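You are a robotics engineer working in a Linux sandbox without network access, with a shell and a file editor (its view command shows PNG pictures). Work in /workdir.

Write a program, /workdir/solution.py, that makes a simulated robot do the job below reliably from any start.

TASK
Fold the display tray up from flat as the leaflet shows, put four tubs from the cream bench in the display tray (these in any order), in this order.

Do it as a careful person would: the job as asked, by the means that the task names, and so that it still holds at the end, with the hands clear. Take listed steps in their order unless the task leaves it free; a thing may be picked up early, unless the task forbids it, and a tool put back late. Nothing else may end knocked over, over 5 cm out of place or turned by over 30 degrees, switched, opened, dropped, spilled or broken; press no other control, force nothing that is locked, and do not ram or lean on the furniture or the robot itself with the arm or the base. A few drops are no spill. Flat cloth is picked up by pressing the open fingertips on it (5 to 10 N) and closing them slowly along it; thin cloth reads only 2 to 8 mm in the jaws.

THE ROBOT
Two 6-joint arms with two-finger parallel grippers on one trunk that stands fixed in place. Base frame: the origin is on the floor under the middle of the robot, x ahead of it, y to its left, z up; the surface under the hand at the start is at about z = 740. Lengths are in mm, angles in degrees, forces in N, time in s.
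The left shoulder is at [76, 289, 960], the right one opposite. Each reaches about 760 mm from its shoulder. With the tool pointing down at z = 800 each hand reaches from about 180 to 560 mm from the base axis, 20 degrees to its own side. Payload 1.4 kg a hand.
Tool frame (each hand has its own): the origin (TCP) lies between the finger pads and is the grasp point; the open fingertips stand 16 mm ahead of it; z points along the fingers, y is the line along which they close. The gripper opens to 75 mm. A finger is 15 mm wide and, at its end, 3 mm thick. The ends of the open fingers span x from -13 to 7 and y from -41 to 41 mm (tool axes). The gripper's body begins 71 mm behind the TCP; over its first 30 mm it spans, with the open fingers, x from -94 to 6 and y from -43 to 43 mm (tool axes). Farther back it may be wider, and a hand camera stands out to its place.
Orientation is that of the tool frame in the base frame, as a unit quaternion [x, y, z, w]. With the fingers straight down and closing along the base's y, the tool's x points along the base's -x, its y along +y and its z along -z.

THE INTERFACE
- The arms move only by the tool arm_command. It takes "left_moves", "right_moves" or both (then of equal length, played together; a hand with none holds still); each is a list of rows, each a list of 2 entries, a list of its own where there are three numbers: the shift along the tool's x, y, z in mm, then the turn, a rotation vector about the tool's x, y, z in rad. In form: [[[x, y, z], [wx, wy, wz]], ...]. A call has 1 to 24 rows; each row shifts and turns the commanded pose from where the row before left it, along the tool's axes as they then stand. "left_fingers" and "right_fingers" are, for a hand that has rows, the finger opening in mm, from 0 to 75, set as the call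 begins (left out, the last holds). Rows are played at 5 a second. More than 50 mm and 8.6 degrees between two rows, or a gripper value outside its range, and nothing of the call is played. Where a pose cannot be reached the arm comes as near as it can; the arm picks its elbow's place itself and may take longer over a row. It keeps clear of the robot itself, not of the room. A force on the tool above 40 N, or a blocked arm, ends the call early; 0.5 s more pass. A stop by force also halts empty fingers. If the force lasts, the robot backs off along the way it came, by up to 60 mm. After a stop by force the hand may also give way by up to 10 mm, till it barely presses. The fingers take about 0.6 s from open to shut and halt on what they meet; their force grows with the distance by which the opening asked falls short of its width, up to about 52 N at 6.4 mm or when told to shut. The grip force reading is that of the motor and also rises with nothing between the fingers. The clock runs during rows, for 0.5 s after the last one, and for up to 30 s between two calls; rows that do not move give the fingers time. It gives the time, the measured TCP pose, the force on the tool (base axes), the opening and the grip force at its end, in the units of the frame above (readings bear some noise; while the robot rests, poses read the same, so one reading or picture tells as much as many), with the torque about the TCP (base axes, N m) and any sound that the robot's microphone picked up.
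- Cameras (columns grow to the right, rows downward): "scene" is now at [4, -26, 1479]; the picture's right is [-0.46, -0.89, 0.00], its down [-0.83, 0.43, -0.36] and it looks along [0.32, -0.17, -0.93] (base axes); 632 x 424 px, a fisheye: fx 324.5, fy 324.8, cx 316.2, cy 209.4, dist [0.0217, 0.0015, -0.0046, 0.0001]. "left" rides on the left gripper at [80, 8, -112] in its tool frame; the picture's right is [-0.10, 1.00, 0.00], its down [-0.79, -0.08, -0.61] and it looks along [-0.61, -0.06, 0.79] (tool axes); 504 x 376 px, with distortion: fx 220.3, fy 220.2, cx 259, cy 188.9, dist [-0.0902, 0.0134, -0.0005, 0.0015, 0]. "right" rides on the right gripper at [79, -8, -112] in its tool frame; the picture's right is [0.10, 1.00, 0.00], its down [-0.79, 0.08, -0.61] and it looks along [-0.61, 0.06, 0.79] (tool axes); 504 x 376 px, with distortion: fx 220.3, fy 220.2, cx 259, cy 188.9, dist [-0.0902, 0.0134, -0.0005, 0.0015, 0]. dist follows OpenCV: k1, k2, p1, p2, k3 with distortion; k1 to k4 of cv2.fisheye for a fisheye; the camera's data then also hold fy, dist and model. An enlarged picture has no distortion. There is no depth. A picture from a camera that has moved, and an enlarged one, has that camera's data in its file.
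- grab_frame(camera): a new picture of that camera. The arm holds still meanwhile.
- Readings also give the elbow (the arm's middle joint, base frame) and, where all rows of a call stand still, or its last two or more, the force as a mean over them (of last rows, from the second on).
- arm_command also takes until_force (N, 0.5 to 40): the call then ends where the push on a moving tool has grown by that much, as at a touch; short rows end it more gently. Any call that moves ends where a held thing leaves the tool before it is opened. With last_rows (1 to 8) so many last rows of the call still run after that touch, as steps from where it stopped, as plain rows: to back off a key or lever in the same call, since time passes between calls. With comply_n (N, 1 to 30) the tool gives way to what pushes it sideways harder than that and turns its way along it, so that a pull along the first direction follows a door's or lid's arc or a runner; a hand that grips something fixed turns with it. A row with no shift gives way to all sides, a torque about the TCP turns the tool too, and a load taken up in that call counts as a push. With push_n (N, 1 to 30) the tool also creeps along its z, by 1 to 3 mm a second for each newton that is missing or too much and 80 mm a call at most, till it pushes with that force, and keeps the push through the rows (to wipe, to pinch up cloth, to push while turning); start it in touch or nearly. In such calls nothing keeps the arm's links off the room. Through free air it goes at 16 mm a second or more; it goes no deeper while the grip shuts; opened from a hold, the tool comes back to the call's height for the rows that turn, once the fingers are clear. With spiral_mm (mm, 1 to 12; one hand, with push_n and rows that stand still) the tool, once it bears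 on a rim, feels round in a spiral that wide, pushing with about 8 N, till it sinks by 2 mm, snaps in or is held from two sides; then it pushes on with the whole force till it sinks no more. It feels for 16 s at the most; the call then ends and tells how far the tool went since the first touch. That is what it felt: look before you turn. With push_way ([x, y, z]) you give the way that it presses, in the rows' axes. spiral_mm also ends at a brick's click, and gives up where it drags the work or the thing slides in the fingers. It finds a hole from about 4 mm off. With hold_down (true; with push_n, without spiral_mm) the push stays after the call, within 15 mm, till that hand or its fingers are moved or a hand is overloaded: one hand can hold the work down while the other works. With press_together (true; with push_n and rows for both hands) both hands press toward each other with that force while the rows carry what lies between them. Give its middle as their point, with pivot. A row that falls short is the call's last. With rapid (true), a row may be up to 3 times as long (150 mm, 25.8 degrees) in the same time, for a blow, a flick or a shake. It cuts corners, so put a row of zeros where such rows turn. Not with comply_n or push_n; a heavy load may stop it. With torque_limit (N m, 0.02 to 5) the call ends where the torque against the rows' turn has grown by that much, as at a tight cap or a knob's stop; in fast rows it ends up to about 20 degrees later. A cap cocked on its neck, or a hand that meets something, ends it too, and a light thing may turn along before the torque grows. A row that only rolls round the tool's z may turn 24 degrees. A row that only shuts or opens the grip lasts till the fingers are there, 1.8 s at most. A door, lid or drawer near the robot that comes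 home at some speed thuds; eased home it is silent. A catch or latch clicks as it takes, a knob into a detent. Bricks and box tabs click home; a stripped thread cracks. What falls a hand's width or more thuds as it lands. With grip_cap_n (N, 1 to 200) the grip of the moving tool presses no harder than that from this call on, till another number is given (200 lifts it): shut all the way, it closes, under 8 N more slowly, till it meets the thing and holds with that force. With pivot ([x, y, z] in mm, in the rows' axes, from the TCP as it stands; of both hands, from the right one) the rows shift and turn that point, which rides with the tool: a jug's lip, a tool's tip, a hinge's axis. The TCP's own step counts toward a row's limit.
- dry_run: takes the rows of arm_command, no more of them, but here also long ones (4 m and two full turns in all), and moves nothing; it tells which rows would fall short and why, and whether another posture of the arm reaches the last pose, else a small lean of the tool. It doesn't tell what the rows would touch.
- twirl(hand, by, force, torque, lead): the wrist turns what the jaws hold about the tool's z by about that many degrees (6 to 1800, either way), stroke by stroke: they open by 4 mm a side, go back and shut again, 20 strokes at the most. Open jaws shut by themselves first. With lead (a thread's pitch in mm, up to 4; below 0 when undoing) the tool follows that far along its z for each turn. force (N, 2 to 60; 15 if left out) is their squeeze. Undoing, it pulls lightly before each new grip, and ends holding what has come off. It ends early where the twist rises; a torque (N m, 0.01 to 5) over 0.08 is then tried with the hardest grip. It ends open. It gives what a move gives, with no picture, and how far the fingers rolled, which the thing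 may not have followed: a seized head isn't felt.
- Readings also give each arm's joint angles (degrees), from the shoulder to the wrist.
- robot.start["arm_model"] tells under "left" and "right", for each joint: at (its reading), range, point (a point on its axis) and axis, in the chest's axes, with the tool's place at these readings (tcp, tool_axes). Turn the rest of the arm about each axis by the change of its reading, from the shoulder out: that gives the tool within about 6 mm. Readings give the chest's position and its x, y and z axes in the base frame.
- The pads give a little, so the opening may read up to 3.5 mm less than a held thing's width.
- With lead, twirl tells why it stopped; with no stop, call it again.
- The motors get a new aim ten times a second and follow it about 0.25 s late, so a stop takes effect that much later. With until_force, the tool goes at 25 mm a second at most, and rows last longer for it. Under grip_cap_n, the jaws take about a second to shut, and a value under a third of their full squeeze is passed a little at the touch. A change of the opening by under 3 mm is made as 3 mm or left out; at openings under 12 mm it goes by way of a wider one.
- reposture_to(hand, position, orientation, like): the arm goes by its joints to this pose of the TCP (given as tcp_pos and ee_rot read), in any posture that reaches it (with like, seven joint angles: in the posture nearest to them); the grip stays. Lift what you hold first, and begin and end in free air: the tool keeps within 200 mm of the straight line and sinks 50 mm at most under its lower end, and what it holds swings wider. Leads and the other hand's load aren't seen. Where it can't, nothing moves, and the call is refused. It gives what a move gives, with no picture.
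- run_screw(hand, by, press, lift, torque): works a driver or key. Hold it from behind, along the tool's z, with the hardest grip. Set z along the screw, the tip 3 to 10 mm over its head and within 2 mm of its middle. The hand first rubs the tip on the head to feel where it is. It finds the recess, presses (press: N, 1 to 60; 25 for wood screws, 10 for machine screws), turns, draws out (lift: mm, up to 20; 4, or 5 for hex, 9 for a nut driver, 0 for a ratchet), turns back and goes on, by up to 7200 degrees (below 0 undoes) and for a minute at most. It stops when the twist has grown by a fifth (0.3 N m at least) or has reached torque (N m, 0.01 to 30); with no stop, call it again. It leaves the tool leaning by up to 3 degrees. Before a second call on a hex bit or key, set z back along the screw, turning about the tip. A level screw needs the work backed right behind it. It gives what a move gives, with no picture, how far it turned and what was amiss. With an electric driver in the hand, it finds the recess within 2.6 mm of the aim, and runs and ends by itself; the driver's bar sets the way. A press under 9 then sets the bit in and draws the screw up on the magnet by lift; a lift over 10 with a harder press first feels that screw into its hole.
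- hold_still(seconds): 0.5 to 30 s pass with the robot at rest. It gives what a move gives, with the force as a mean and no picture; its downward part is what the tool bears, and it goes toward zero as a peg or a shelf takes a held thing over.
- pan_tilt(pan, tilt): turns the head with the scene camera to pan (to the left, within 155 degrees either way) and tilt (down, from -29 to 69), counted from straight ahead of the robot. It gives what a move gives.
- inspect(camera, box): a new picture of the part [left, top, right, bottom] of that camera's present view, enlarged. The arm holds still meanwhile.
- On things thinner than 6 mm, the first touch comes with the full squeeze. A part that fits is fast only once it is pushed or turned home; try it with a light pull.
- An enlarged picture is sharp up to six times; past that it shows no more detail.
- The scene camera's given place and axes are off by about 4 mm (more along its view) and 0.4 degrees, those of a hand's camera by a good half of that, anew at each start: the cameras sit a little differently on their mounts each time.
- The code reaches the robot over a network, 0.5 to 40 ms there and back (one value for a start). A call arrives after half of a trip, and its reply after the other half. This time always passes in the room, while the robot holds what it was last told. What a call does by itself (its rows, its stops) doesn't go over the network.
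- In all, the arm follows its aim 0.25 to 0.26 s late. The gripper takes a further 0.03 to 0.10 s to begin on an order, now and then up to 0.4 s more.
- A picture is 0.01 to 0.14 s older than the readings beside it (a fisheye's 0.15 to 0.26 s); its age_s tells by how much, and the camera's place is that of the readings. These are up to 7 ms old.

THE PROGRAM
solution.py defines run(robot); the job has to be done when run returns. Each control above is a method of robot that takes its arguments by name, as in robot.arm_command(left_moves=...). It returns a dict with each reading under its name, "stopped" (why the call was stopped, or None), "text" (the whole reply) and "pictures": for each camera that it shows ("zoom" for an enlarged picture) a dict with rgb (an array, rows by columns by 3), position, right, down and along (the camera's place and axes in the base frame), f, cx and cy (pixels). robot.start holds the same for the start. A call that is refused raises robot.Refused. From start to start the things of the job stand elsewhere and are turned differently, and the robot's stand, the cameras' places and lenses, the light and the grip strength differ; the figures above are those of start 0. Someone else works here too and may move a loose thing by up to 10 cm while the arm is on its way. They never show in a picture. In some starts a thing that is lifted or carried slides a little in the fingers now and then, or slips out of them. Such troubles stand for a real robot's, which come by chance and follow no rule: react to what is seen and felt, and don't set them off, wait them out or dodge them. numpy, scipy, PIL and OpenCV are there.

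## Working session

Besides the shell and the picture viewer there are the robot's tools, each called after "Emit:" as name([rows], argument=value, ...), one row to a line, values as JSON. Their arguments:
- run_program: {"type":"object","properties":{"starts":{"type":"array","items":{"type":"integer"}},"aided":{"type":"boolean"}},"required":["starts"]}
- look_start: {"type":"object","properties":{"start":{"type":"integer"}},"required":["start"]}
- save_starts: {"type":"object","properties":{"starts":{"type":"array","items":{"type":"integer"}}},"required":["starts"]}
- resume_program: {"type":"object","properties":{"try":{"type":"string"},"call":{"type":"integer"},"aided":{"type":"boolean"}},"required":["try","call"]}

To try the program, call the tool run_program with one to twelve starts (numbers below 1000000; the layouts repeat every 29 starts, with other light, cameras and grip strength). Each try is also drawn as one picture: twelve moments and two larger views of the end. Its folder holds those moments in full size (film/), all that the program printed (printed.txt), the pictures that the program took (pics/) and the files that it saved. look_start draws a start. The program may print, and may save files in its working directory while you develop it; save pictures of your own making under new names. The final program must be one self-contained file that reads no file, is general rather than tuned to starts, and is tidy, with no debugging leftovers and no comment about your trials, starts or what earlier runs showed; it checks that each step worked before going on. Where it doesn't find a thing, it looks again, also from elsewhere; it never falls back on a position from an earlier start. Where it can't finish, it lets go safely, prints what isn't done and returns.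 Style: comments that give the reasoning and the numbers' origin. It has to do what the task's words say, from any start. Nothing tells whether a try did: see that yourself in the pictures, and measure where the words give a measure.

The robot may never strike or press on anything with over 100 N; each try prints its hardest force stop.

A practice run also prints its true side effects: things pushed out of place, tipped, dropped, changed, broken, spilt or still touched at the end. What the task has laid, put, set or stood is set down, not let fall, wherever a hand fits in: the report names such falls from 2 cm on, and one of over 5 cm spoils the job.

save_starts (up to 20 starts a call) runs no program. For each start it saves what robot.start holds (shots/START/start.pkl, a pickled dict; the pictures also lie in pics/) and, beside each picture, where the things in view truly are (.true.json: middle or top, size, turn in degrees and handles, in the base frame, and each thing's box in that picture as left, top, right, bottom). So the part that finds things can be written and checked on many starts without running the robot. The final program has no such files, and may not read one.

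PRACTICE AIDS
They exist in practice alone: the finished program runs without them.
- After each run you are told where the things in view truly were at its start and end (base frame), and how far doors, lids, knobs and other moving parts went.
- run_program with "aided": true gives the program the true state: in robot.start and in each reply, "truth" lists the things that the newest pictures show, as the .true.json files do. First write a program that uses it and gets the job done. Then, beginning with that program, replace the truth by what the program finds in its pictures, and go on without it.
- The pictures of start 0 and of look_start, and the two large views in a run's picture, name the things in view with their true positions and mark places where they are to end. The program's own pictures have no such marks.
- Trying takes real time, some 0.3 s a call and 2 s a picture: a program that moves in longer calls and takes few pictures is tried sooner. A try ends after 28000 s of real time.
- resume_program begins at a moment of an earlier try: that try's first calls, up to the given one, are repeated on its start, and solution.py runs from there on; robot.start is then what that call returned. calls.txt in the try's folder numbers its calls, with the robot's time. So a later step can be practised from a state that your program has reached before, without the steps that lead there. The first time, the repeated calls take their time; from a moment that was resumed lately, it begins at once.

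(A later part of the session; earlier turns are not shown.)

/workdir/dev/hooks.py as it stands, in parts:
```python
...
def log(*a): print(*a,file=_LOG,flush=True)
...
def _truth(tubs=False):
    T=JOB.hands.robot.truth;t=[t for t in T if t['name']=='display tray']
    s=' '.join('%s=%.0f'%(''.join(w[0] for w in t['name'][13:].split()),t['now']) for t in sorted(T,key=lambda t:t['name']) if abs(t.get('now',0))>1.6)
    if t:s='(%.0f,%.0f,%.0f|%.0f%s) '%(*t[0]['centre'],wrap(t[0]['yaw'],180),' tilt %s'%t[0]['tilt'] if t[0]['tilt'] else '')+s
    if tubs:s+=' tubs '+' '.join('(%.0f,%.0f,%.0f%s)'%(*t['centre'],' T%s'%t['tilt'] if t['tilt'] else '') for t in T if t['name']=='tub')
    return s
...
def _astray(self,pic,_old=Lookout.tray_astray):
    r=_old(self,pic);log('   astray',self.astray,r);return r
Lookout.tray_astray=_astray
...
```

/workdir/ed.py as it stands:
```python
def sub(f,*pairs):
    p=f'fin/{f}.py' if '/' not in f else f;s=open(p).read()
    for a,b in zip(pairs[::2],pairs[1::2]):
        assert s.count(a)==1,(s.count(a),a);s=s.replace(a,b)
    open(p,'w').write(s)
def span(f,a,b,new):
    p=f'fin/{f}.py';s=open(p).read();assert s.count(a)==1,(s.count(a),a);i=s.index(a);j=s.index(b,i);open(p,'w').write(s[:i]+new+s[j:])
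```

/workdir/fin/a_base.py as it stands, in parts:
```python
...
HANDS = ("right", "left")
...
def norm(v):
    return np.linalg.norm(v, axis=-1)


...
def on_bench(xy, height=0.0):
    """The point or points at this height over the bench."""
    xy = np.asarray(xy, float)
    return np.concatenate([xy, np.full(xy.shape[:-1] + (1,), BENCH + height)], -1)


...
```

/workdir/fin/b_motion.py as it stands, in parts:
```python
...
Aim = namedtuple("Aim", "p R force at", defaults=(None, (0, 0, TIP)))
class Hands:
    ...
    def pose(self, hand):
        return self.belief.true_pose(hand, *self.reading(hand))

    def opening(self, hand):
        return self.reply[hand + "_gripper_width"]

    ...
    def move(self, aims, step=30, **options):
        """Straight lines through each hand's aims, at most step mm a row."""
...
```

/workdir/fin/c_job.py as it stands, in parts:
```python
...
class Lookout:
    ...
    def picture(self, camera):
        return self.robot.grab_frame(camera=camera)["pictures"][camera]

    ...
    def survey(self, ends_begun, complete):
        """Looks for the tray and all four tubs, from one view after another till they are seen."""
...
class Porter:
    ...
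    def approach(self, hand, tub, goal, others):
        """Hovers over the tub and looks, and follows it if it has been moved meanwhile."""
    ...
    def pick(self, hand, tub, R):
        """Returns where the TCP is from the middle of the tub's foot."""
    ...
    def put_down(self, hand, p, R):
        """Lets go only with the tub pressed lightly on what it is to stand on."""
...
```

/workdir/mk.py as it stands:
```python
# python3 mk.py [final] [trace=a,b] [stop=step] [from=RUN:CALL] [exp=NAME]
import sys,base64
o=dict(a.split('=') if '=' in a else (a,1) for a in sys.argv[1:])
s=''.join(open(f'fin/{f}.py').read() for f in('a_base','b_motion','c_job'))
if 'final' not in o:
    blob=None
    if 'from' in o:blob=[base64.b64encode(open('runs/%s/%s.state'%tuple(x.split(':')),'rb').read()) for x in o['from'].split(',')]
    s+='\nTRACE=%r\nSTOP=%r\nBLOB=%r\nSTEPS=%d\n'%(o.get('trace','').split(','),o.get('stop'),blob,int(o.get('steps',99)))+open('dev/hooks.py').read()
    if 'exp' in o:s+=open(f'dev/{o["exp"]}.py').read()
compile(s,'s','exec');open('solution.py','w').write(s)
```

```bash
cd /workdir; sed -n '205,380p' runs/077_start30006/log.txt | cut -c1-190 | sed 's/the force on the tool changed by as much as was asked.*/touch/' | grep -v "lift_edge\|raise_end" | head -135; ls runs/077_start30006; grep -h "left the" runs/*/log.txt | cut -c1-250 | tail -3
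```

```text
 214   328 press_home  r [84.7  1.6 51.8] L [0 0] e [0.4 0.3 8.5] F [ 2 -4 15] w 0.0 43.3
 215   329 press_home  r [83.6  2.  58. ] L [0 0] e [ 1.6  2.  -1. ] F [ 0  2 -3] w 0.0 43.8
 216   330 press_home  r [103.4   0.  109. ] L [5 0] e [ 3.3  0.  -1. ] F [-4  5  0] w 0.0 43.4
 217   332 unpin       l [ 6.9 -0.   9.7] L [26 -1] e [-2.8  0.2  1.6] F [ 1 -1 -2] w 0.0 44.1
 218   333 unpin       l [ 16.5   1.1 100.6] L [26  0] e [-3.2  1.1  0.5] F [ 0  1 -3] w 0.0 44.5
   see scene True q 0.68 m 2 [438.9 -10.8] -89.6 [85 83 89 87 79 87 89 90 90  0  0  0] | T 
   found [310.6 424.5] [387.  349.9] [ 455.3 -339.9] [ 259.6 -250.7] filled 0 | T  
STEP 221 t 337 real 560 fold_end left site [430.   0.]
 222   341 pin         r [14.5  3.2 95.5] L [25  0] e [4.5 3.1 0.5] F [ 2 -6  0] w 0.0 43.3
   see right True q 0.48 m 10 [443.   -8.9] -88.7 [85 84 89 87 79 87 89 90 90  0  0  0] | T 
 225   343 pin         r [14.   0.9 11.6] L [25  0] e [ 3.9  0.7 -0.4] F [ 2 -2  1] w 0.0 43.4
 226   345 pin         r [15.1 -1.2  0.4] L [25 -1] e [-19.    2.7  24.6] F [ 3 -2 28] w 0.0 43.5
 227   348 pin         l [151.2   1.1 109.8] L [5 0] e [ 1.2  1.1 -0.2] F [ 1 -5  1] w 59.8 0.0
   see left True q 0.50 m 2 [442.3 -10.8] -88.5 [85 84 89 87 79 86 89 90 90  0  0  0] | T 
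   see left True q 0.59 m 11 [441.3 -11.6] -88.9 [85 84 89 87 79 86 89 90 90  2  0  0] | T 
   see left True q 0.58 m 4 [440.9 -11.7] -89.0 [85 84 89 87 79 86 89 90 90  5  0  0] | T 
 250   380 bend_end    l [76.9 -3.1 52.2] L [50 -1] e [-3.3 -1.9  7.4] F [2 0 6] w 40.2 1.2
 251   381 bend_end    l [79.9 -2.2 50.4] L [27 -1] e [-7.4 -1.7  7. ] F [ 1 -4  6] w 40.2 1.5
 252   382 bend_end    l [80.2 -2.  41.4] L [ 5 -1] e [-3.9 -1.4  2.7] F [ 2 -5  5] w 40.2 0.4
 253   383 roll_over   l [68.6 -1.3 41.8] L [1 0] e [ 7.  -1.8  1.1] F [ 5 -5  2] w 40.2 1.3
 254   385 roll_over   l [81.1 -0.3 24. ] L [0 0] e [-7.7  0.3  2.5] F [-1 -1  5] w 34.3 0.9
 254   385 roll_over   r [10.8  4.1  3.7] L [26  0] e [-12.4   6.   15.9] F [ 1 -2 10] w 0.0 43.8
 255   386 roll_over   l [83.3 -0.3 15.9] L [0 0] e [-11.5   0.6   2.5] F [-4 -1  7] w 26.6 1.7
 255   386 roll_over   r [11.8  4.5  3.7] L [26  0] e [-11.4   6.3  15.9] F [ 0  2 12] w 0.0 43.7
 256   387 tuck        l [85.8 -0.4 18. ] L [ 0 -1] e [ 1.3 -0.3  1. ] F [ 2 -5  0] w 8.8 40.1
 257   389 tuck        l [86.  -0.4 18.3] L [ 0 -1] e [ 1.5 -0.3  1.3] F [ 1 -1  0] w 12.6 0.2
 258   390 tuck        l [86.6 -0.5 18.3] L [ 0 -1] e [ 2.1 -0.4  1.3] F [0 0 0] w 8.8 19.1
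 259   392 tuck        l [88.7 -0.2 14. ] L [0 0] e [-0.8 -0.7 10.5] F [-2  3 21] w 9.1 19.9
 260   393 tuck        l [89.  -0.8 12.4] L [0 0] e [-2.2 -1.4 14.2] F [ 0  1 24] w 9.1 19.5 heard: click, click
 261   394 tuck        l [88.9  0.1 16.1] L [1 0] e [0.  0.9 3.7] F [-3  3  4] w 9.1 19.8
 262   395 tuck        l [90.4 -1.9 14.9] L [0 0] e [ 1.5 -0.9  2.5] F [-1  1  0] w 25.9 0.1
 263   397 tuck        l [84.7 -0.8 98.6] L [ 0 -1] e [ 0.8 -0.7 -1.3] F [-1  2 -2] w 25.9 0.0
 264   398 press_home  l [ 85.   -1.6 100.3] L [0 0] e [ 1.1 -1.4  0.4] F [-4  8  0] w 0.0 44.6
 265   398 press_home  l [89.3 -2.2 80.7] L [ 0 -1] e [ 2.3 -2.   0.7] F [-1 -1  1] w 0.0 43.5
 266   399 press_home  l [88.3 -1.  59.2] L [ 0 -1] e [ 1.3 -0.9  0.2] F [ 0 -1  2] w 0.0 44.0
 267   401 press_home  l [87.8 -0.6 51.6] L [0 0] e [-1.7 -1.5  8.6] F [ 2 -1 16] w 0.0 43.9
 268   402 press_home  l [87.4 -0.7 58.7] L [ 0 -1] e [ 0.4 -0.5 -0.3] F [-1  0 -2] w 0.0 44.1
 269   403 press_home  l [84.8 -1.3 59.2] L [ 0 -1] e [ 0.3 -1.2  0.2] F [ 4 -6  2] w 0.0 44.6
 270   404 press_home  l [85.9 -2.3 51.1] L [ 0 -1] e [-1.2 -3.1  8.1] F [ 2 -3 16] w 0.0 44.2
 271   405 press_home  l [84.5 -1.2 58. ] L [ 0 -1] e [ 0.  -1.1 -1. ] F [ 0  0 -2] w 0.0 43.9
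 272   406 press_home  l [82.1 -0.5 58.8] L [ 0 -1] e [ 0.2 -0.4 -0.2] F [ 4 -7  0] w 0.0 44.1
 273   408 press_home  l [82.2 -1.3 49.8] L [0 0] e [-2.3 -2.2  6.8] F [-2  3 16] w 0.0 44.1
 274   409 press_home  l [81.2 -0.2 58.6] L [0 0] e [-0.7 -0.1 -0.4] F [ 0 -1 -2] w 0.0 44.0
 275   410 press_home  l [103.    0.4 108. ] L [5 0] e [ 2.9  0.5 -2. ] F [ 1  0 -2] w 0.0 44.1
 276   412 unpin       r [12.2  4.1  8.2] L [25  0] e [2.3 4.  0.1] F [-1  4 -3] w 0.0 43.4
 277   413 unpin       r [ 21.4   7.  100.2] L [26  1] e [1.6 6.7 0. ] F [-1  1 -2] w 0.0 43.4
   see scene True q 0.65 m 1 [439.1 -10.2] -89.6 [85 84 89 87 79 87 89 90 90 90 90 90] | T 
   astray 0 False
   found [310.6 424.2] [387.1 349.6] [ 259.6 -250.9] [ 455.3 -340.2] filled 0 | T  
   stray 0 [310.6 424.2] [387.1 349.6] [ 259.6 -250.9] [ 455.3 -340.2]
STEP 281 t 417 real 689 stand_in_tray site [430.   0.]
 282   419 approach    r [ 242.7 -180.9  118.5] L [2 9] e [ 3.8 -2.1 -0.6] F [-1  2  0] w 74.9 0.0
   tubs right [ 259.6 -250.9] -> [ 296.2 -312.4] | T  
 285   421 approach    r [ 303.1 -140.5  117.9] L [-1 10] e [ 1.7  1.6 -1.4] F [ 0 -2  0] w 74.9 0.0
   tubs right [ 296.2 -312.4] -> [ 300.  -312.3] | T  
 288   425 pick        r [ 303.4 -138.    49.5] L [-1 10] e [ 2.   0.6 -0.7] F [ 0 -1  2] w 74.9 0.1
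 289   428 pick        r [ 303.3 -136.6   48.5] L [-1 10] e [ 1.9  1.9 -1.8] F [-1  0  2] w 46.5 16.7
 290   432 transfer    r [ 36.5  47.  116.7] L [ 5 10] e [3.1 6.6 2. ] F [ 3 -4  1] w 45.5 16.5
   astray 454 True
 292   432 take_back   r [ 38.   52.5 145.5] L [ 6 10] e [ 1.6  5.3 -0. ] F [ 4 -8 -1] w 45.5 16.9
 293   435 take_back   r [ 304.  -138.3  145.1] L [-1 10] e [ 2.4 -1.7 -0.1] F [1 2 0] w 45.5 16.9
!! put_down stopped in row 7 (right hand): touch
 294   439 put_down    r [ 302.6 -140.1   61.6] L [-1  9] e [0. 0. 0.] F [ 1  1 -1] w 45.1 16.5
   SNAP 1 !!put_down 
!! put_down stopped in row 1 (right hand): touch
 296   441 put_down    r [ 302.6 -140.4   60.4] L [-1  9] e [0. 0. 0.] F [ 0 -3  1] w 44.8 17.0
   SNAP 2 !!put_down 
 298   442 put_down    r [ 302.7 -140.5   60.4] L [-1  9] e [ 0.1 -0.1  0. ] F [-1 -1  1] w 59.8 0.2
 299   443 put_down    r [ 300.6 -132.7  119.2] L [-1 11] e [-0.7  3.6 -0.2] F [ 1  1 -2] w 59.8 0.0
PRINT stand_in_tray was interrupted: the tray has been moved
reposture right [-2.   0.1  0.7] None
   see scene True q 0.58 m 23 [454.2   6.4] -82.9 [85 84 89 87 79 87 90 90 90 46 49 57] | T 
   astray 0 False
   found [310.9 424. ] [387.2 349.2] [ 283.7 -310.5] [ 454.5 -340.8] filled 0 | T  
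   stray 0 [310.9 424. ] [387.2 349.2] [ 283.7 -310.5] [ 454.5 -340.8]
STEP 304 t 445 real 733 stand_aside [ 283.7 -310.5] site [430.   0.]
 305   447 approach    r [ 294.1 -212.   119.4] L [ 0 -1] e [ 0.8 -3.3  0.5] F [ 0 -1  1] w 74.5 0.0
   tubs right [ 283.7 -310.5] -> [ 284.8 -314.1] | T  
 308   451 pick        r [ 297.8 -209.4   49.9] L [0 0] e [ 0.6 -1.6 -0.1] F [0 0 3] w 74.5 0.1
 309   454 pick        r [ 298.4 -207.3   48.9] L [0 0] e [ 1.3  0.4 -1.1] F [ 0 -2  2] w 46.5 16.2
 310   455 transfer    r [ 349.5 -167.1   63.2] L [0 0] e [ 1.   0.8 -0.8] F [-2 -4  0] w 46.5 15.6
 311   457 put_down    r [ 348.6 -168.5   48.8] L [0 0] e [-0.3 -1.1  1.7] F [1 2 9] w 46.5 16.3
 312   458 put_down    r [ 349.  -166.8   46.3] L [0 0] e [ 0.   0.5 -1. ] F [1 0 1] w 59.5 0.1
 313   459 put_down    r [ 348.9 -164.6  119. ] L [0 0] e [ 0.4  3.2 -0.1] F [ 1  0 -1] w 59.5 0.1
   see scene True q 0.59 m 1 [454.3   8.3] -82.9 [85 84 89 87 79 87 90 90 90 49 46 55] | T 
   astray 0 False
   found [311.  423.9] [387.3 349.2] [ 328.1 -357.5] [ 454.5 -340.8] filled 0 | T  
   stray 0 [311.  423.9] [387.3 349.2] [ 328.1 -357.5] [ 454.5 -340.8]
STEP 317 t 461 real 755 fold_end left site [430.   0.]
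 318   465 pin         r [11.2 -0.1 93.9] L [25  0] e [ 1.1 -0.1 -1.1] F [ 2 -7  0] w 0.0 43.9
   see right True q 0.44 m 9 [457.9  15.3] -82.9 [85 84 89 87 79 87 90 90 90 50 46 56] | T 
 321   467 pin         r [ 9.9 -3.4 11.1] L [25 -1] e [-0.1 -3.2 -0.7] F [ 1 -3  0] w 0.0 44.1
 322   469 pin         r [12.7 -3.8 -0.7] L [25  0] e [-20.6   0.4  25.7] F [ 0  3 28] w 0.0 44.2
 323   472 pin         l [149.    6.  111.1] L [6 0] e [-0.8  6.   1.1] F [ 1 -5 -1] w 59.8 0.1
   see left False q 0.30 m 1 [457.9  15.3] -82.9 [85 84 89 87 79 87 90 90 90 50 46 56] | T 
   see scene True q 0.60 m 6 [454.3   9.8] -82.8 [85 84 89 87 79 87 90 90 90 52 44 57] | T 
 327   476 raise_bent_end l [95.5  3.6 56.1] L [50  0] e [1.4 3.6 0.9] F [0 0 2] w 74.9 0.0
 328   478 raise_bent_end l [84.1  6.6 56.5] L [45  1] e [ 23.2   7.3 -17.8] F [20 -2  3] w 74.9 0.4
 329   480 raise_bent_end l [87.9  6.  51.4] L [45  1] e [ 22.3   6.6 -18.1] F [14  2  6] w 63.7 3.7
 330   481 raise_bent_end l [91.1  6.5 47.1] L [45  1] e [ 21.7   7.1 -17.7] F [15 -2  7] w 51.1 3.7
 331   482 raise_bent_end l [94.   6.4 43.5] L [45  1] e [ 21.    6.9 -16.8] F [15  0  6] w 40.9 3.7
 332   485 roll_over   l [88.5  6.7 37.6] L [-3  0] e [25.7  5.9 -3.3] F [13 -6 -6] w 40.9 3.8
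 333   486 roll_over   l [96.4  4.8 23.7] L [-4  0] e [6.5 5.4 2.1] F [ 1 -1  3] w 33.9 1.1
 333   486 roll_over   r [11.1  3.6  3.4] L [25  1] e [-11.8   5.5  16.8] F [-1  5 16] w 0.0 44.3
 334   487 roll_over   l [101.2   5.8  14.3] L [-4  0] e [5.2 6.8 0.8] F [ 2 -4  2] w 26.2 0.6
 334   487 roll_over   r [11.1  3.6  3.4] L [25  1] e [-11.8   5.5  16.8] F [ 1  5 17] w 0.0 44.3
 335   489 tuck        l [104.7   4.9  16.9] L [-4  0] e [19.1  4.9 -0.3] F [ 5  7 -1] w 9.1 36.1
 336   490 tuck        l [102.7   5.   17. ] L [-4  0] e [17.3  5.  -0.2] F [ 3  6 -3] w 13.6 2.6
 337   492 tuck        l [103.8   4.5  17.5] L [-4  0] e [18.2  4.5  0.3] F [ 3  7 -2] w 9.4 18.3
 338   493 tuck        l [109.    6.1  13.8] L [-1  0] e [ 0.3  5.5 10.5] F [-3  4 14] w 9.1 15.2
 339   495 tuck        l [109.8   5.4  11.1] L [-1  0] e [-0.6  4.5 12.7] F [-2  2 22] w 9.4 17.2
 340   496 tuck        l [109.2   7.7  14.6] L [ 0 -1] e [-0.5  2.5  3.5] F [ 3 -9 -2] w 9.1 16.6
 341   498 tuck        l [108.6   6.7  14.4] L [ 0 -1] e [-1.1  1.5  3.4] F [0 0 0] w 26.2 0.1
 342   499 tuck        l [96.4  8.3 15.7] L [-2  0] e [11.3  8.2 -1.5] F [ 8 -5  0] w 26.6 2.5
 343   500 tuck        l [102.9   6.1  16.2] L [-4  0] e [17.3  6.  -1. ] F [4 7 1] w 9.4 36.9
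 344   502 tuck        l [101.4   5.7  16.1] L [-4  0] e [16.   5.6 -1.1] F [2 7 1] w 13.6 2.9
 345   503 tuck        l [102.8   5.9  16. ] L [-4  0] e [17.3  5.8 -1.2] F [ 9 -2  0] w 9.4 28.0
 346   505 tuck        l [108.2   7.3  12.5] L [-1  0] e [-0.3  6.5 14. ] F [-1  1 18] w 8.8 24.3
 347   506 tuck        l [109.4   4.6   9.6] L [-1  0] e [-1.   3.7 16.1] F [ 2 -1 28] w 8.8 24.4
 348   508 tuck        l [107.6   8.1  15. ] L [0 0] e [-1.6  3.6  5.3] F [ 0 -4  1] w 8.8 24.7
 349   509 tuck        l [107.2   7.6  15.4] L [0 0] e [-2.   3.1  5.7] F [1 0 0] w 25.9 0.0
 350   510 tuck        l [95.   7.5 16.6] L [-2  0] e [ 9.9  7.4 -0.5] F [ 9 -5 -1] w 26.2 2.4
 351   512 tuck        l [102.    5.7  17.2] L [-4  0] e [16.5  5.6  0. ] F [4 9 3] w 9.4 36.0
 352   513 tuck        l [100.3   6.   16.8] L [-4  0] e [14.8  5.9 -0.4] F [6 2 0] w 13.6 2.7
 353   514 tuck        l [102.3   5.5  17.2] L [-4  0] e [16.7  5.4  0. ] F [2 9 0] w 9.8 15.5
 354   516 tuck        l [106.7   7.3  14.7] L [-1  1] e [ 0.8  6.6 11.1] F [-2  4 15] w 8.8 32.5
 355   518 tuck        l [107.2   7.   12.7] L [-1  0] e [-0.6  6.2 14.1] F [ 0 -1 25] w 8.8 32.4
 356   519 tuck        l [107.3  10.4  16.6] L [0 0] e [0.1 3.5 3.9] F [ 3 -9  0] w 8.8 32.5
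 357   520 tuck        l [107.2  10.1  16.8] L [0 0] e [-0.   3.2  4.1] F [ 1 -1  0] w 25.9 0.1
 358   522 tuck        l [95.4  7.9 16.9] L [-2  0] e [10.4  7.8 -0.3] F [ 8 -5 -1] w 26.2 2.5
 359   523 tuck        l [102.4   7.   17.5] L [-4  0] e [16.9  6.9  0.3] F [11 -7  1] w 9.1 38.0
 360   524 tuck        l [100.7   6.4  17.6] L [-3  0] e [15.3  6.4  0.4] F [10 -4  1] w 13.6 3.1
 361   526 tuck        l [102.    6.1  17.8] L [-4  0] e [16.5  6.   0.6] F [4 7 2] w 9.4 23.8
 362   528 tuck        l [108.3   6.9  13.4] L [-1  0] e [-0.8  5.9 16.9] F [-2  2 23] w 8.8 34.7
 363   529 tuck        l [109.5   4.5   9.3] L [-1  0] e [-1.6  3.4 17.6] F [ 0  3 30] w 8.8 34.8
117.state
159.state
170.state
221.state
281.state
304.state
317.state
38.state
381.state
445.state
508.state
52.state
571.state
635.state
64.state
698.state
7.state
710.state
724.state
739.state
75.state
755.state
770.state
calls.txt
film
film.png
log.txt
mont0.png
pics
printed.txt
solution.py
!! sweep_down stopped in row 2 (left hand): the held thing left the tool; the commanded pose is now the measured one ['stopped in row 2 (left hand): the held thing left the tool; the commanded pose is now the measured one']
!! roll_hooked_end stopped in row 2 (left hand): the held thing left the tool; the commanded pose is now the measured one ['stopped in row 2 (left hand): the held thing left the tool; the commanded pose is now the measured one']
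!! tuck stopped in row 1 (right hand): the held thing left the tool; the commanded pose is now the measured one ['stopped in row 1 (right hand): the held thing left the tool; the commanded pose is now the measured one']
```

```bash
cd /workdir; ls runs/077_start30006/pics | sed -n 1,200p | grep png | tr '\n' ' '; sed -n '281,304p' runs/077_start30006/calls.txt | cut -c1-160
```

```text
000_left.png 000_right.png 000_scene.png 007_scene.png 008_zoom.png 011_right.png 012_zoom.png 016_right.png 019_right.png 023_right.png 028_left.png 029_zoom.png 032_left.png 036_left.png 040_left.png 044_scene.png 045_zoom.png 048_left.png 055_zoom.png 061_scene.png 062_zoom.png 075_scene.png 076_zoom.png 088_scene.png 089_zoom.png 092_left.png 099_right.png 108_right.png 115_zoom.png 124_zoom.png 134_zoom.png 138_scene.png 139_zoom.png 142_right.png 148_left.png 157_left.png 164_zoom.png 172_zoom.png 181_zoom.png 186_scene.png 187_zoom.png 190_right.png 198_scene.png 199_zoom.png 202_left.png 207_right.png 216_right.png 253_scene.png 254_zoom.png 257_right.png 262_left.png 271_left.png 279_left.png 315_scene.png 316_zoom.png 317_zoom.png 320_right.png 323_right.png 327_scene.png 331_zoom.png 333_zoom.png 338_scene.png 339_zoom.png 340_zoom.png 343_right.png 351_scene.png 352_zoom.png 353_zoom.png 356_right.png 361_left.png 362_zoom.png 418_scene.png 419_zoom.png 420_zoom.png 423_right.png 428_left.png 429_zoom.png 484_scene.png 485_zoom.png 486_zoom.png 489_right.png 494_left.png 549_scene.png 550_zoom.png 551_zoom.png 554_right.png 559_left.png 614_scene.png 615_zoom.png 616_zoom.png 619_right.png 624_left.png 625_zoom.png 680_scene.png 681_zoom.png 682_zoom.png 685_right.png 690_left.png 744_scene.png 745_zoom.png 281 416.9 s inspect
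282 418.9 s arm_command
283 419.6 s arm_command
284 419.6 s grab_frame
285 421.0 s arm_command
286 421.7 s arm_command
287 421.7 s grab_frame
288 425.1 s arm_command
289 428.0 s arm_command
290 431.6 s arm_command
291 431.6 s grab_frame
292 432.5 s arm_command
293 435.1 s arm_command
294 439.4 s arm_command
295 439.5 s inspect
296 440.6 s arm_command
297 440.6 s inspect
298 441.8 s arm_command
299 442.9 s arm_command
300 443.6 s reposture_to
301 445.2 s arm_command
302 445.2 s grab_frame
303 445.2 s inspect
304 445.4 s inspect
```

```bash
cd /workdir; python3 -c "
import cv2,numpy as np
d='runs/077_start30006/pics/'
a=[cv2.imread(d+f) for f in('315_scene.png','327_scene.png','338_scene.png')]
a=[cv2.resize(x[40:380,100:540],None,fx=1.4,fy=1.4,interpolation=cv2.INTER_CUBIC) for x in a]
b=[cv2.resize(cv2.imread(d+f),(616,476)) for f in('320_right.png','323_right.png','339_zoom.png')]
cv2.imwrite('v.png',np.vstack([np.hstack(a),np.hstack(b)]))"
```

```text
(no output)
```

View /workdir/v.png

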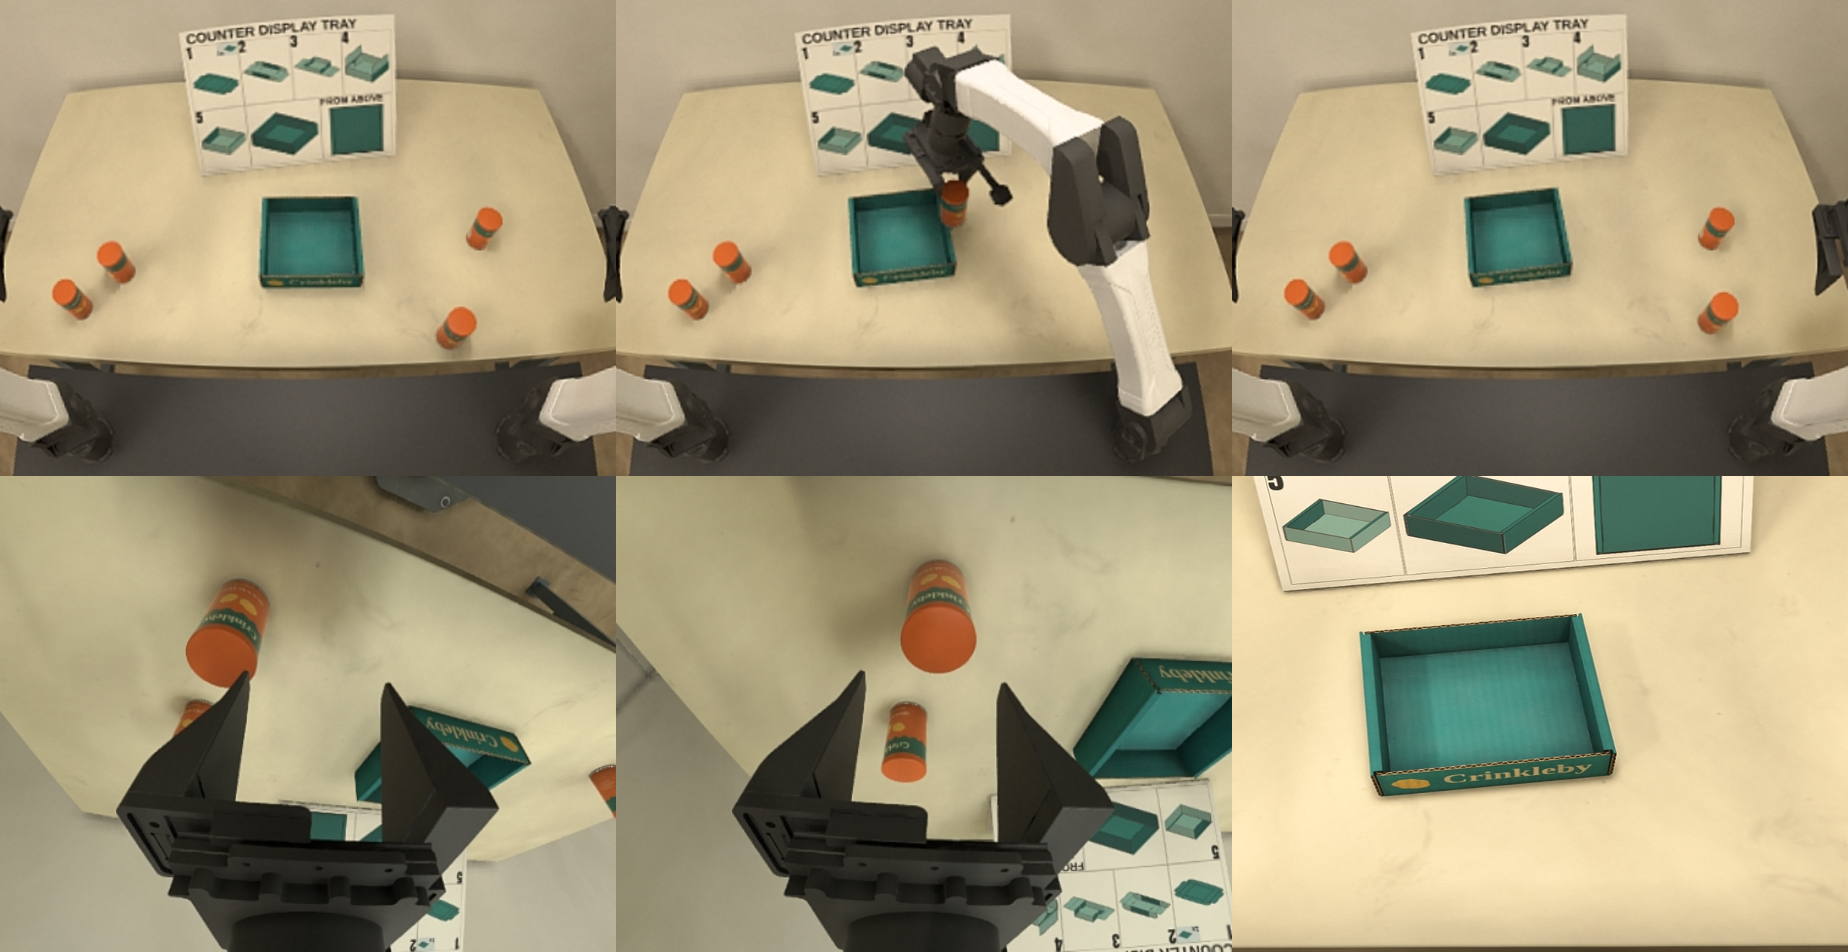

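```bash
cd /workdir; cat > dev/sl.py <<'E'

def experiment(j):
    H,L,P,b=j.hands,j.lookout,j.porter,j.belief
    L.survey(j.folder.ends_begun,True)
    def show(tag,hand):
        pic=L.picture(hand);p,R=H.pose(hand);cv2.imwrite('h_%d.png'%H.robot.n,pic['rgb'][...,::-1])
        T=[t for t in H.robot.truth if t['name']=='tub']
        if not T:log(tag,'none');return
        t=min(T,key=lambda t:norm(np.array(t['centre'])-p))
        log(tag,H.robot.n,'t %.1f'%H.robot.t,'tool',R.T@(np.array(t['centre'])-p),'z',t['centre'][2],'tilt',t['tilt'],'w',H.opening(hand),H.reply[hand+'_grip_force'])
    hand='right'
    for k in range(3):
        tub=min(L.tubs,key=lambda t:norm(t-(280,-280)));others=[t for t in L.tubs if t is not tub];goal=np.array([300,-230.]) if k%2==0 else np.array([300,-320.])
        tub,R,R1=P.approach(hand,tub,goal,others)
        off=P.pick(hand,tub,R);show('picked',hand)
        for place,h in[(tub,15),(tub,66),(tub+(40,60),66),(tub+(100,160),100),(tub+(140,240),100),(tub+(40,60),100),(goal,100),(goal,40)]:
            H.move({hand:Aim(on_bench(place,h)+off,R)});show('carry',hand)
        P.put_down(hand,on_bench(goal)+off,R);show('down',hand)
        L.survey(j.folder.ends_begun,True)
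E
python3 mk.py from=077_start30006:281 exp=sl
```

```text
(no output)
```

Emit:
resume_program(try="077_start30006", call=281, aided=true)

```text
start 30006: the program crashed; ended at 460 s after 53 calls; force stops 0; side effects: crisp tub2 is still touched; picture: runs/078_start30006/film.png
truly, at the start (base frame, mm): display tray middle [421.0, 42.0, 741.0], turned -62.0 degrees; tub middle [384.0, 345.0, 780.0], turned -132.0 degrees; display tray inside top [425.0, 44.0, 743.0], turned -62.0 degrees; tub middle [257.0, -255.0, 780.0], turned -92.0 degrees; tub middle [299.0, 269.0, 780.0], turned -64.0 degrees; tub middle [453.0, -345.0, 780.0], turned -52.0 degrees; display tray left inner wall middle [343.0, 189.0, 741.0], turned to 0.0 degrees (shut 90.0, open 0.0); display tray left front ear middle [272.0, 101.0, 741.0], turned to 0.0 degrees (shut 90.0, open 0.0); display tray left wall top middle [356.0, 166.0, 741.0], turned to 0.0 degrees (shut 90.0, open 0.0); display tray left outer wall middle [368.0, 141.0, 741.0], turned to 0.0 degrees (shut 90.0, open 0.0); display tray right front ear middle [386.0, -114.0, 741.0], turned to 0.0 degrees (shut 90.0, open 0.0); display tray front wall middle [328.0, -7.0, 741.0], turned to 0.0 degrees (shut 90.0, open 0.0); display tray left back ear middle [456.0, 198.0, 741.0], turned to 0.0 degrees (shut 90.0, open 0.0); display tray right outer wall middle [474.0, -57.0, 741.0], turned to 0.0 degrees (shut 90.0, open 0.0); display tray right wall top middle [486.0, -82.0, 741.0], turned to 0.0 degrees (shut 90.0, open 0.0); display tray right inner wall middle [499.0, -105.0, 741.0], turned to 0.0 degrees (shut 90.0, open 0.0)
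truly, at the end (base frame, mm): display tray middle [438.0, -13.0, 741.0], turned 90.0 degrees; tub middle [308.0, 420.0, 780.0], turned -32.0 degrees; display tray inside top [434.0, -13.0, 743.0], turned 90.0 degrees; tub middle [428.0, -28.0, 879.0], turned -91.0 degrees; tub middle [384.0, 345.0, 780.0], turned -132.0 degrees; tub middle [453.0, -345.0, 780.0], turned -52.0 degrees; display tray left wall top middle [438.0, -99.0, 790.0], turned to 83.4 degrees (shut 90.0, open 0.0); display tray right wall top middle [437.0, 72.0, 790.0], turned to 87.7 degrees (shut 90.0, open 0.0); display tray left inner wall middle [438.0, -95.0, 767.0], turned to 95.7 degrees (shut 90.0, open 0.0); display tray back wall middle [356.0, -14.0, 766.0], turned to 89.4 degrees (shut 90.0, open 0.0); display tray left outer wall middle [438.0, -102.0, 766.0], turned to 89.4 degrees (shut 90.0, open 0.0); display tray left back ear middle [393.0, -99.0, 765.0], turned to 89.7 degrees (shut 90.0, open 0.0); display tray left front ear middle [483.0, -98.0, 765.0], turned to 89.7 degrees (shut 90.0, open 0.0); display tray front wall middle [519.0, -13.0, 766.0], turned to 89.4 degrees (shut 90.0, open 0.0); display tray right inner wall middle [437.0, 68.0, 766.0], turned to 91.4 degrees (shut 90.0, open 0.0); display tray right outer wall middle [437.0, 75.0, 766.0], turned to 89.4 degrees (shut 90.0, open 0.0)
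truly, parts that move: display tray left inner wall turns from 90 (shut) to 0 (open) degrees: 0 at the start, 0 to 111.4 on the way, 95.7 at the end; display tray left front ear turns from 90 (shut) to 0 (open) degrees: 0 at the start, -76.2 to 161 on the way, 89.7 at the end; display tray left wall top turns from 90 (shut) to 0 (open) degrees: 0 at the start, 0 to 99.4 on the way, 83.4 at the end; display tray left outer wall turns from 90 (shut) to 0 (open) degrees: 0 at the start, 0 to 93.2 on the way, 89.4 at the end; display tray right front ear turns from 90 (shut) to 0 (open) degrees: 0 at the start, -76.2 to 169.5 on the way, 89.7 at the end; display tray front wall turns from 90 (shut) to 0 (open) degrees: 0 at the start, -0.1 to 160.7 on the way, 89.4 at the end; display tray left back ear turns from 90 (shut) to 0 (open) degrees: 0 at the start, -78.6 to 160.1 on the way, 89.7 at the end; display tray right outer wall turns from 90 (shut) to 0 (open) degrees: 0 at the start, -0.2 to 90.5 on the way, 89.4 at the end
Traceback (most recent call last):
  File "solution.py", line 1953, in run
    if 'experiment' in globals():experiment(Job(robot))
                                 ~~~~~~~~~~^^^^^^^^^^^^
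  File "solution.py", line 1973, in experiment
    H.move({hand:Aim(on_bench(place,h)+off,R)});show('carry',hand)
    ~~~~~~^^^^^^^^^^^^^^^^^^^^^^^^^^^^^^^^^^^^^
  File "solution.py", line 898, in move
    self.play(paths, **options)
    ~~~~~~~~~^^^^^^^^^^^^^^^^^^
  File "solution.py", line 1893, in _play
    try:_old(self,paths,*a,**kw)
        ~~~~^^^^^^^^^^^^^^^^^^^^
  File "solution.py", line 884, in play
    raise (Touched if "force" in reason else Interrupted)(reason)
<run_path>.Interrupted: a pose is out of reach
```

```bash
cd /workdir; grep "^picked\|^carry\|^down\|tubs" runs/078_start30006/log.txt | cut -c1-200; ls runs/078_start30006 | tr '\n' ' '
```

```text
   tubs right [ 259.6 -250.9] -> [ 296.8 -311.1] | T  (308,420,780) (295,-313,780) (384,345,780) (453,-345,780)
   tubs right [ 296.8 -311.1] -> [ 298.5 -311.9] | T  (308,420,780) (295,-313,780) (384,345,780) (453,-345,780)
picked 294 t 428.8 tool [ 6.  -1.3 23.6] z 780.0 tilt 0 w 46.5 16.2
carry 296 t 429.6 tool [ 5.9 -1.  23.2] z 794.0 tilt 1 w 46.5 16.8
carry 298 t 430.6 tool [ 6.8 -2.1 24. ] z 844.0 tilt 1 w 46.5 17.0
carry 300 t 431.7 tool [ 4.6 -2.  23.8] z 844.0 tilt 0 w 46.5 16.7
carry 302 t 433.1 tool [ 3.3 -2.5 23.7] z 878.0 tilt 1 w 46.5 16.9
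carry 304 t 434.3 tool [ 3.1 -2.4 25.3] z 877.0 tilt 1 w 46.5 16.6
carry 306 t 436.2 tool [ 4.4 -2.8 24.3] z 878.0 tilt 1 w 46.5 16.4
carry 308 t 437.2 tool [ 4.8 -1.9 23.8] z 879.0 tilt 0 w 46.5 16.7
carry 310 t 438.4 tool [ 4.1 -2.2 23.4] z 820.0 tilt 1 w 46.5 16.2
down 314 t 443.1 tool [ 9.6 -2.4 94.3] z 780.0 tilt 0 w 59.5 0.1
   tubs right [ 301.4 -230.1] -> [ 301.  -233.5] | T  (308,420,780) (299,-234,780) (384,345,780) (453,-345,780)
picked 324 t 454.4 tool [ 3.5 -0.8 22.9] z 780.0 tilt 0 w 46.5 16.8
carry 326 t 455.2 tool [ 2.9 -0.3 22.4] z 794.0 tilt 1 w 46.5 16.0
carry 328 t 456.2 tool [ 3.6  0.3 22.4] z 844.0 tilt 1 w 46.5 17.1
carry 330 t 457.3 tool [ 1.3 -1.2 23.4] z 844.0 tilt 1 w 46.5 16.6
carry 332 t 459.0 tool [ 1.  -3.4 24.5] z 878.0 tilt 1 w 46.5 16.4
calls.txt film film.png h_294.png h_296.png h_298.png h_300.png h_302.png h_304.png h_306.png h_308.png h_310.png h_314.png h_324.png h_326.png h_328.png h_330.png h_332.png log.txt mont0.png pics printed.txt solution.py 
```

```bash
cd /workdir; python3 - <<'E'
from ed import *
sub('dev/hooks.py',"r=_old(self,pic);log('   astray',self.astray,r);return r","r=_old(self,pic);log('   astray',self.astray,r,'| T',_truth(True).split(')')[0],_truth(True).split('tubs')[1],'hands',*(self.hands.pose(h)[0] for h in HANDS));return r")
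E
python3 mk.py from=077_start30006:281 steps=1
```

```text
(no output)
```

Emit:
resume_program(try="077_start30006", call=281, aided=true)

```text
start 30006: the program ran to its end; ended at 444 s after 23 calls; force stops 0; side effects: none; picture: runs/079_start30006/film.png
truly, at the start (base frame, mm): display tray middle [421.0, 42.0, 741.0], turned -62.0 degrees; tub middle [384.0, 345.0, 780.0], turned -132.0 degrees; display tray inside top [425.0, 44.0, 743.0], turned -62.0 degrees; tub middle [257.0, -255.0, 780.0], turned -92.0 degrees; tub middle [299.0, 269.0, 780.0], turned -64.0 degrees; tub middle [453.0, -345.0, 780.0], turned -52.0 degrees; display tray left inner wall middle [343.0, 189.0, 741.0], turned to 0.0 degrees (shut 90.0, open 0.0); display tray left front ear middle [272.0, 101.0, 741.0], turned to 0.0 degrees (shut 90.0, open 0.0); display tray left wall top middle [356.0, 166.0, 741.0], turned to 0.0 degrees (shut 90.0, open 0.0); display tray left outer wall middle [368.0, 141.0, 741.0], turned to 0.0 degrees (shut 90.0, open 0.0); display tray right front ear middle [386.0, -114.0, 741.0], turned to 0.0 degrees (shut 90.0, open 0.0); display tray front wall middle [328.0, -7.0, 741.0], turned to 0.0 degrees (shut 90.0, open 0.0); display tray left back ear middle [456.0, 198.0, 741.0], turned to 0.0 degrees (shut 90.0, open 0.0); display tray right outer wall middle [474.0, -57.0, 741.0], turned to 0.0 degrees (shut 90.0, open 0.0); display tray right wall top middle [486.0, -82.0, 741.0], turned to 0.0 degrees (shut 90.0, open 0.0); display tray right inner wall middle [499.0, -105.0, 741.0], turned to 0.0 degrees (shut 90.0, open 0.0)
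truly, at the end (base frame, mm): display tray middle [438.0, -13.0, 741.0], turned 90.0 degrees; tub middle [308.0, 420.0, 780.0], turned -32.0 degrees; display tray inside top [434.0, -13.0, 743.0], turned 90.0 degrees; tub middle [477.0, -53.0, 783.0], turned -58.0 degrees; tub middle [384.0, 345.0, 780.0], turned -132.0 degrees; tub middle [453.0, -345.0, 780.0], turned -52.0 degrees; display tray left back ear middle [393.0, -99.0, 765.0], turned to 89.7 degrees (shut 90.0, open 0.0); display tray left wall top middle [438.0, -99.0, 790.0], turned to 83.4 degrees (shut 90.0, open 0.0); display tray left outer wall middle [438.0, -102.0, 766.0], turned to 89.4 degrees (shut 90.0, open 0.0); display tray right back ear middle [392.0, 71.0, 765.0], turned to 89.7 degrees (shut 90.0, open 0.0)
truly, parts that move: display tray left inner wall turns from 90 (shut) to 0 (open) degrees: 0 at the start, 0 to 95.7 on the way, 95.7 at the end; display tray left front ear turns from 90 (shut) to 0 (open) degrees: 0 at the start, 0 to 0 on the way, 0 at the end; display tray left wall top turns from 90 (shut) to 0 (open) degrees: 0 at the start, 0 to 83.4 on the way, 83.4 at the end; display tray left outer wall turns from 90 (shut) to 0 (open) degrees: 0 at the start, 0 to 89.4 on the way, 89.4 at the end; display tray right front ear turns from 90 (shut) to 0 (open) degrees: 0 at the start, 0 to 0 on the way, 0 at the end; display tray front wall turns from 90 (shut) to 0 (open) degrees: 0 at the start, 0 to 89.4 on the way, 89.4 at the end; display tray left back ear turns from 90 (shut) to 0 (open) degrees: 0 at the start, 0 to 89.7 on the way, 89.7 at the end; display tray right outer wall turns from 90 (shut) to 0 (open) degrees: 0 at the start, 0 to 89.4 on the way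, 89.4 at the end
```

```bash
cd /workdir; cut -c1-230 runs/079_start30006/log.txt
```

```text
   see scene True q 0.65 m 1 [439.1 -10.2] -89.6 [85 84 89 87 79 87 89 90 90 90 90 90] | T (438,-13,741|-90) lbe=90 low=89 lwt=83
   astray 0 False | T (438,-13,741|-90  (308,420,780) (257,-255,780) (384,345,780) (453,-345,780) hands [ 227.9 -431.3  979.4] [229.3 431.  980.6]
   found [310.5 424.3] [386.9 349.7] [ 259.6 -250.9] [ 455.3 -340.1] filled 0 | T  (308,420,780) (257,-255,780) (384,345,780) (453,-345,780)
   stray 0 [310.5 424.3] [386.9 349.7] [ 259.6 -250.9] [ 455.3 -340.1]
STEP 285 t 418 real 6 stand_in_tray site [430.   0.]
 286   420 approach    r [ 241.3 -181.3  120. ] L [2 9] e [ 2.5 -2.5  0.9] F [0 3 0] w 74.9 0.1
   tubs right [ 259.6 -250.9] -> [ 296.3 -312. ] | T  (308,420,780) (295,-313,780) (384,345,780) (453,-345,780)
 289   422 approach    r [ 303.3 -139.8  117.9] L [-1 10] e [ 2.3  2.4 -1.4] F [-1 -3 -1] w 74.9 0.1
   tubs right [ 296.3 -312. ] -> [ 299.7 -312.4] | T  (308,420,780) (295,-313,780) (384,345,780) (453,-345,780)
 292   426 pick        r [ 303.5 -138.8   48.7] L [-1 10] e [ 2.   0.  -1.5] F [-1  0  2] w 74.9 0.1
 293   429 pick        r [ 303.3 -139.    47.1] L [-1 10] e [ 1.8 -0.2 -3.1] F [1 2 0] w 46.5 16.9
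 294   433 transfer    r [ 35.6  44.5 113.5] L [ 6 10] e [1.3 5.9 0.1] F [ 3 -6 -1] w 46.5 16.9
   astray 0 False | T (438,-13,741|-90  (308,420,780) (480,-51,844 T1) (384,345,780) (453,-345,780) hands [481.2 -47.2 869.2] [228.5 431.2 980.4]
!! put_down stopped in row 5 (right hand): the force on the tool changed by as much as was asked; the commanded pose now lies on the row's line, as far along as the tool got []
 296   437 put_down    r [37.2 40.5 53.6] L [5 9] e [0. 0. 0.] F [ 5 -7  1] w 46.5 16.6
   SNAP 0 !!put_down (438,-13,741|-90) bw=89 fw=89 lbe=90 liw=96 low=89 lwt=83 rbe=90 riw=91 row=89 rwt=88
 298   438 put_down    r [37.2 40.4 53.5] L [5 9] e [-0.  -0.1 -0.1] F [0 1 2] w 59.5 0.1
 299   439 put_down    r [ 34.2  40.5 115.8] L [5 9] e [-0.3  2.1 -3.5] F [ 0  0 -3] w 59.5 0.1
reposture right [-1.9 -0.3  1. ] None
   see scene True q 0.65 m 1 [439.1 -10.2] -89.6 [85 84 89 87 79 87 89 90 90 90 90 90] | T (438,-13,741|-90) lbe=90 low=89 lwt=83
   astray 0 False | T (438,-13,741|-90  (308,420,780) (477,-53,783) (384,345,780) (453,-345,780) hands [ 227.6 -429.8  980.4] [228.9 431.1 980.3]
   found [310.6 424.3] [387.1 349.6] [ 455.3 -340.3] filled 0 | T  (308,420,780) (477,-53,783) (384,345,780) (453,-345,780)
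   stray 0 [476.6 -51. ] [310.6 424.3] [387.1 349.6] [ 455.3 -340.3]
STEP 304 t 444 real 52 stand_in_tray site [430.   0.]
END t 444 real 52
```

```bash
cd /workdir; for f in $(grep -l "^!! .*left the tool" runs/*/log.txt | tail -4); do echo $f; n=$(grep -n "^!! .*left the tool" $f | head -1 | cut -d: -f1); sed -n "$((n-3)),$((n+45))p" $f | cut -c1-150 | grep -v SNAP | awk 'NR<7 || /unpin|back_off/' | head -10; done; sed -n '128,140p' runs/057_start12/log.txt | cut -c1-150
```

```text
runs/047_start10/log.txt
 257   389 raise_end   r [192.4  -2.3   4.5] L [24  0] e [ 4.3 -2.4 -0.9] F [ 6 -1  8] w 0.0 41.2
 258   393 raise_end   r [90.5 -1.5 86.8] L [25  0] e [ 4.1 -1.3 -1.2] F [ 3 -5  1] w 0.0 41.4
 259   396 roll_over   r [75.6  1.1 32. ] L [0 0] e [-5.5 -0.3  2.1] F [0 0 6] w 44.3 0.2
!! roll_over stopped in row 3 (right hand): the held thing left the tool; the commanded pose is now the measured one ['stopped in row 3 (right hand): 
 260   398 roll_over   r [77.3  1.3 23.5] L [0 0] e [0. 0. 0.] F [0 0 2] w 32.2 0.2
 260   398 roll_over   l [ 5.9 -1.6  5.4] L [26 -1] e [0. 0. 0.] F [1 0 4] w 0.0 38.6
 262   399 back_off    r [76.2  1.7 23.7] L [1 0] e [-1.   0.4  0.2] F [ 1 -4  1] w 60.3 0.7
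 263   401 back_off    r [ 78.6   3.7 117.1] L [0 0] e [ 1.9  2.  -1.9] F [ 0  1 -2] w 60.1 0.2
 265   404 back_off    l [ 13.4  -1.7 118.8] L [26 -1] e [-0.9 -0.4 -1.9] F [-1  2 -2] w 0.0 39.2
 287   438 back_off    r [79.4  1.  17.4] L [1 0] e [-4.7  1.   0.1] F [-1 -1 -1] w 59.8 0.0
runs/051_start0/log.txt
 262   409 roll_hooked_end l [62.8  0.4 39.7] L [3 3] e [ 5.5 -0.5  0.2] F [ 4 -4  0] w 51.7 48.3
 263   411 sweep_down  l [76.9  1.4 29.3] L [1 3] e [-12.5   2.5   7.5] F [-1 -4 15] w 38.7 40.5
 263   411 sweep_down  r [ 8.9 -1.1  5.5] L [26  2] e [-15.2   2.8  17.9] F [ 1  3 15] w 0.0 40.1
!! sweep_down stopped in row 2 (left hand): the held thing left the tool; the commanded pose is now the measured one ['stopped in row 2 (left hand): t
 264   412 sweep_down  l [87.6  1.4 14.2] L [-1  3] e [0. 0. 0.] F [-1  1  0] w 27.0 0.5
 264   412 sweep_down  r [ 7.3 -0.8  8. ] L [27  2] e [0. 0. 0.] F [ 1 -1  2] w 0.0 40.3
 279   431 unpin       r [ 6.8 -1.1  9.4] L [26  2] e [-2.9 -1.   1.4] F [-1  5 -2] w 0.0 39.6
 280   432 unpin       r [18.   1.7 98.9] L [25  3] e [-1.9  1.6 -1.2] F [-1  2 -2] w 0.0 40.4
runs/051_start5/log.txt
 298   456 roll_hooked_end l [64.2  0.2 59.7] L [41  2] e [ 6.2  1.2 -5.1] F [1 1 2] w 62.2 0.7
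 299   457 roll_hooked_end l [83.2 -0.2 47.7] L [37  2] e [ 19.6   0.2 -11.6] F [11 -2  6] w 51.4 34.5
 300   458 roll_hooked_end l [87.4  0.1 43.7] L [37  2] e [ 18.6   0.4 -11.2] F [ 9 -3  7] w 42.1 27.2
!! roll_hooked_end stopped in row 2 (left hand): the held thing left the tool; the commanded pose is now the measured one ['stopped in row 2 (left han
 301   459 roll_hooked_end l [72.8 -0.4 49. ] L [34  2] e [0. 0. 0.] F [1 1 0] w 33.8 0.8
 303   461 roll_hooked_end l [66.5 -0.4 38.6] L [2 2] e [ 8.9 -1.4 -0.7] F [ 6 -6  0] w 37.0 2.3
 318   481 unpin       r [-15.    9.   39.4] L [34  3] e [-23.3   8.   30.2] F [-2  5 -3] w 0.0 39.4
 319   483 unpin       r [  9.8  12.3 129. ] L [35  3] e [-8.  11.5 27.4] F [ 0  1 -3] w 0.0 39.4
runs/058_start6/log.txt
 228   350 tuck        r [90.1 -1.3 19.3] L [0 0] e [-22.2   1.3   1.4] F [-4 -7 -2] w 11.8 5.9
 228   350 tuck        l [17.  -5.2 -1.8] L [24 -2] e [-33.3   4.5  27.8] F [-4  2 28] w 0.0 44.4
!! tuck stopped in row 1 (right hand): the held thing left the tool; the commanded pose is now the measured one ['stopped in row 1 (right hand): the h
 230   352 tuck        r [87.7 -1.  19.3] L [0 0] e [0. 0. 0.] F [ 0 -2  0] w 11.5 3.8
 230   352 tuck        l [11.6 -1.8  4.3] L [26 -1] e [0. 0. 0.] F [-1  1  6] w 0.0 44.4
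 232   354 tuck        r [91.1 -2.7 10.1] L [ 0 -1] e [-25.3   1.5   4.7] F [-8  0 10] w 11.8 5.3
!! over_fold stopped in row 11 (right hand): the force on the tool passed its limit at 40 N (the readings are from after the stop); the commanded pose
 144   220 over_fold   l [120.7  -0.7  20.4] L [28  8] e [0. 0. 0.] F [ 0  1 -1] w 0.0 41.1
   SNAP 0 !!over_fold (493,-12,741|8) bw=28 fw=85 lfe=81 rfe=80
PRINT fold_side was interrupted: stopped in row 11 (right hand): the force on the tool passed its limit at 40 N (the readings are from after the stop)
 146   222 back_off    r [ 13.4   4.3 149.8] L [35  9] e [-2.5 11.3 28.8] F [ 0  0 -2] w 0.0 38.2
reposture right [-1.1 -0.7 -0.9] None
 148   225 back_off    l [128.6  -1.7 121.2] L [28  8] e [-1.   2.1  0.1] F [ 0  1 -2] w 0.0 41.3
reposture left [-1.4  0.5 -0.1] None
   see scene True q 0.85 m 2 [483.5 -17.7] 6.9 [86 83 82 13  0  0  0  0  0  0  0  0] | T (493,-16,742|7) lfe=81
   found [ 415.7 -424.3] [412.2 355. ] [528.7 340.6] [ 479.6 -351.1] filled 0 | T  (491,-352,780) (428,-425,780) (418,356,780) (535,342,780)
STEP 152 t 230 real 357 fold_side left site [470.   0.]
 153   234 pin         r [10.5 -1.4 94.1] L [25 10] e [ 0.6 -1.4 -0.8] F [ 2 -7  0] w 0.0 38.3
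   see right True q 0.76 m 1 [482.4 -17.6] 6.6 [86 83 82 14  0  0  0  0  0  0  0  0] | T (493,-16,742|7) bw=15 fw=85 lfe=81 rfe=80
```

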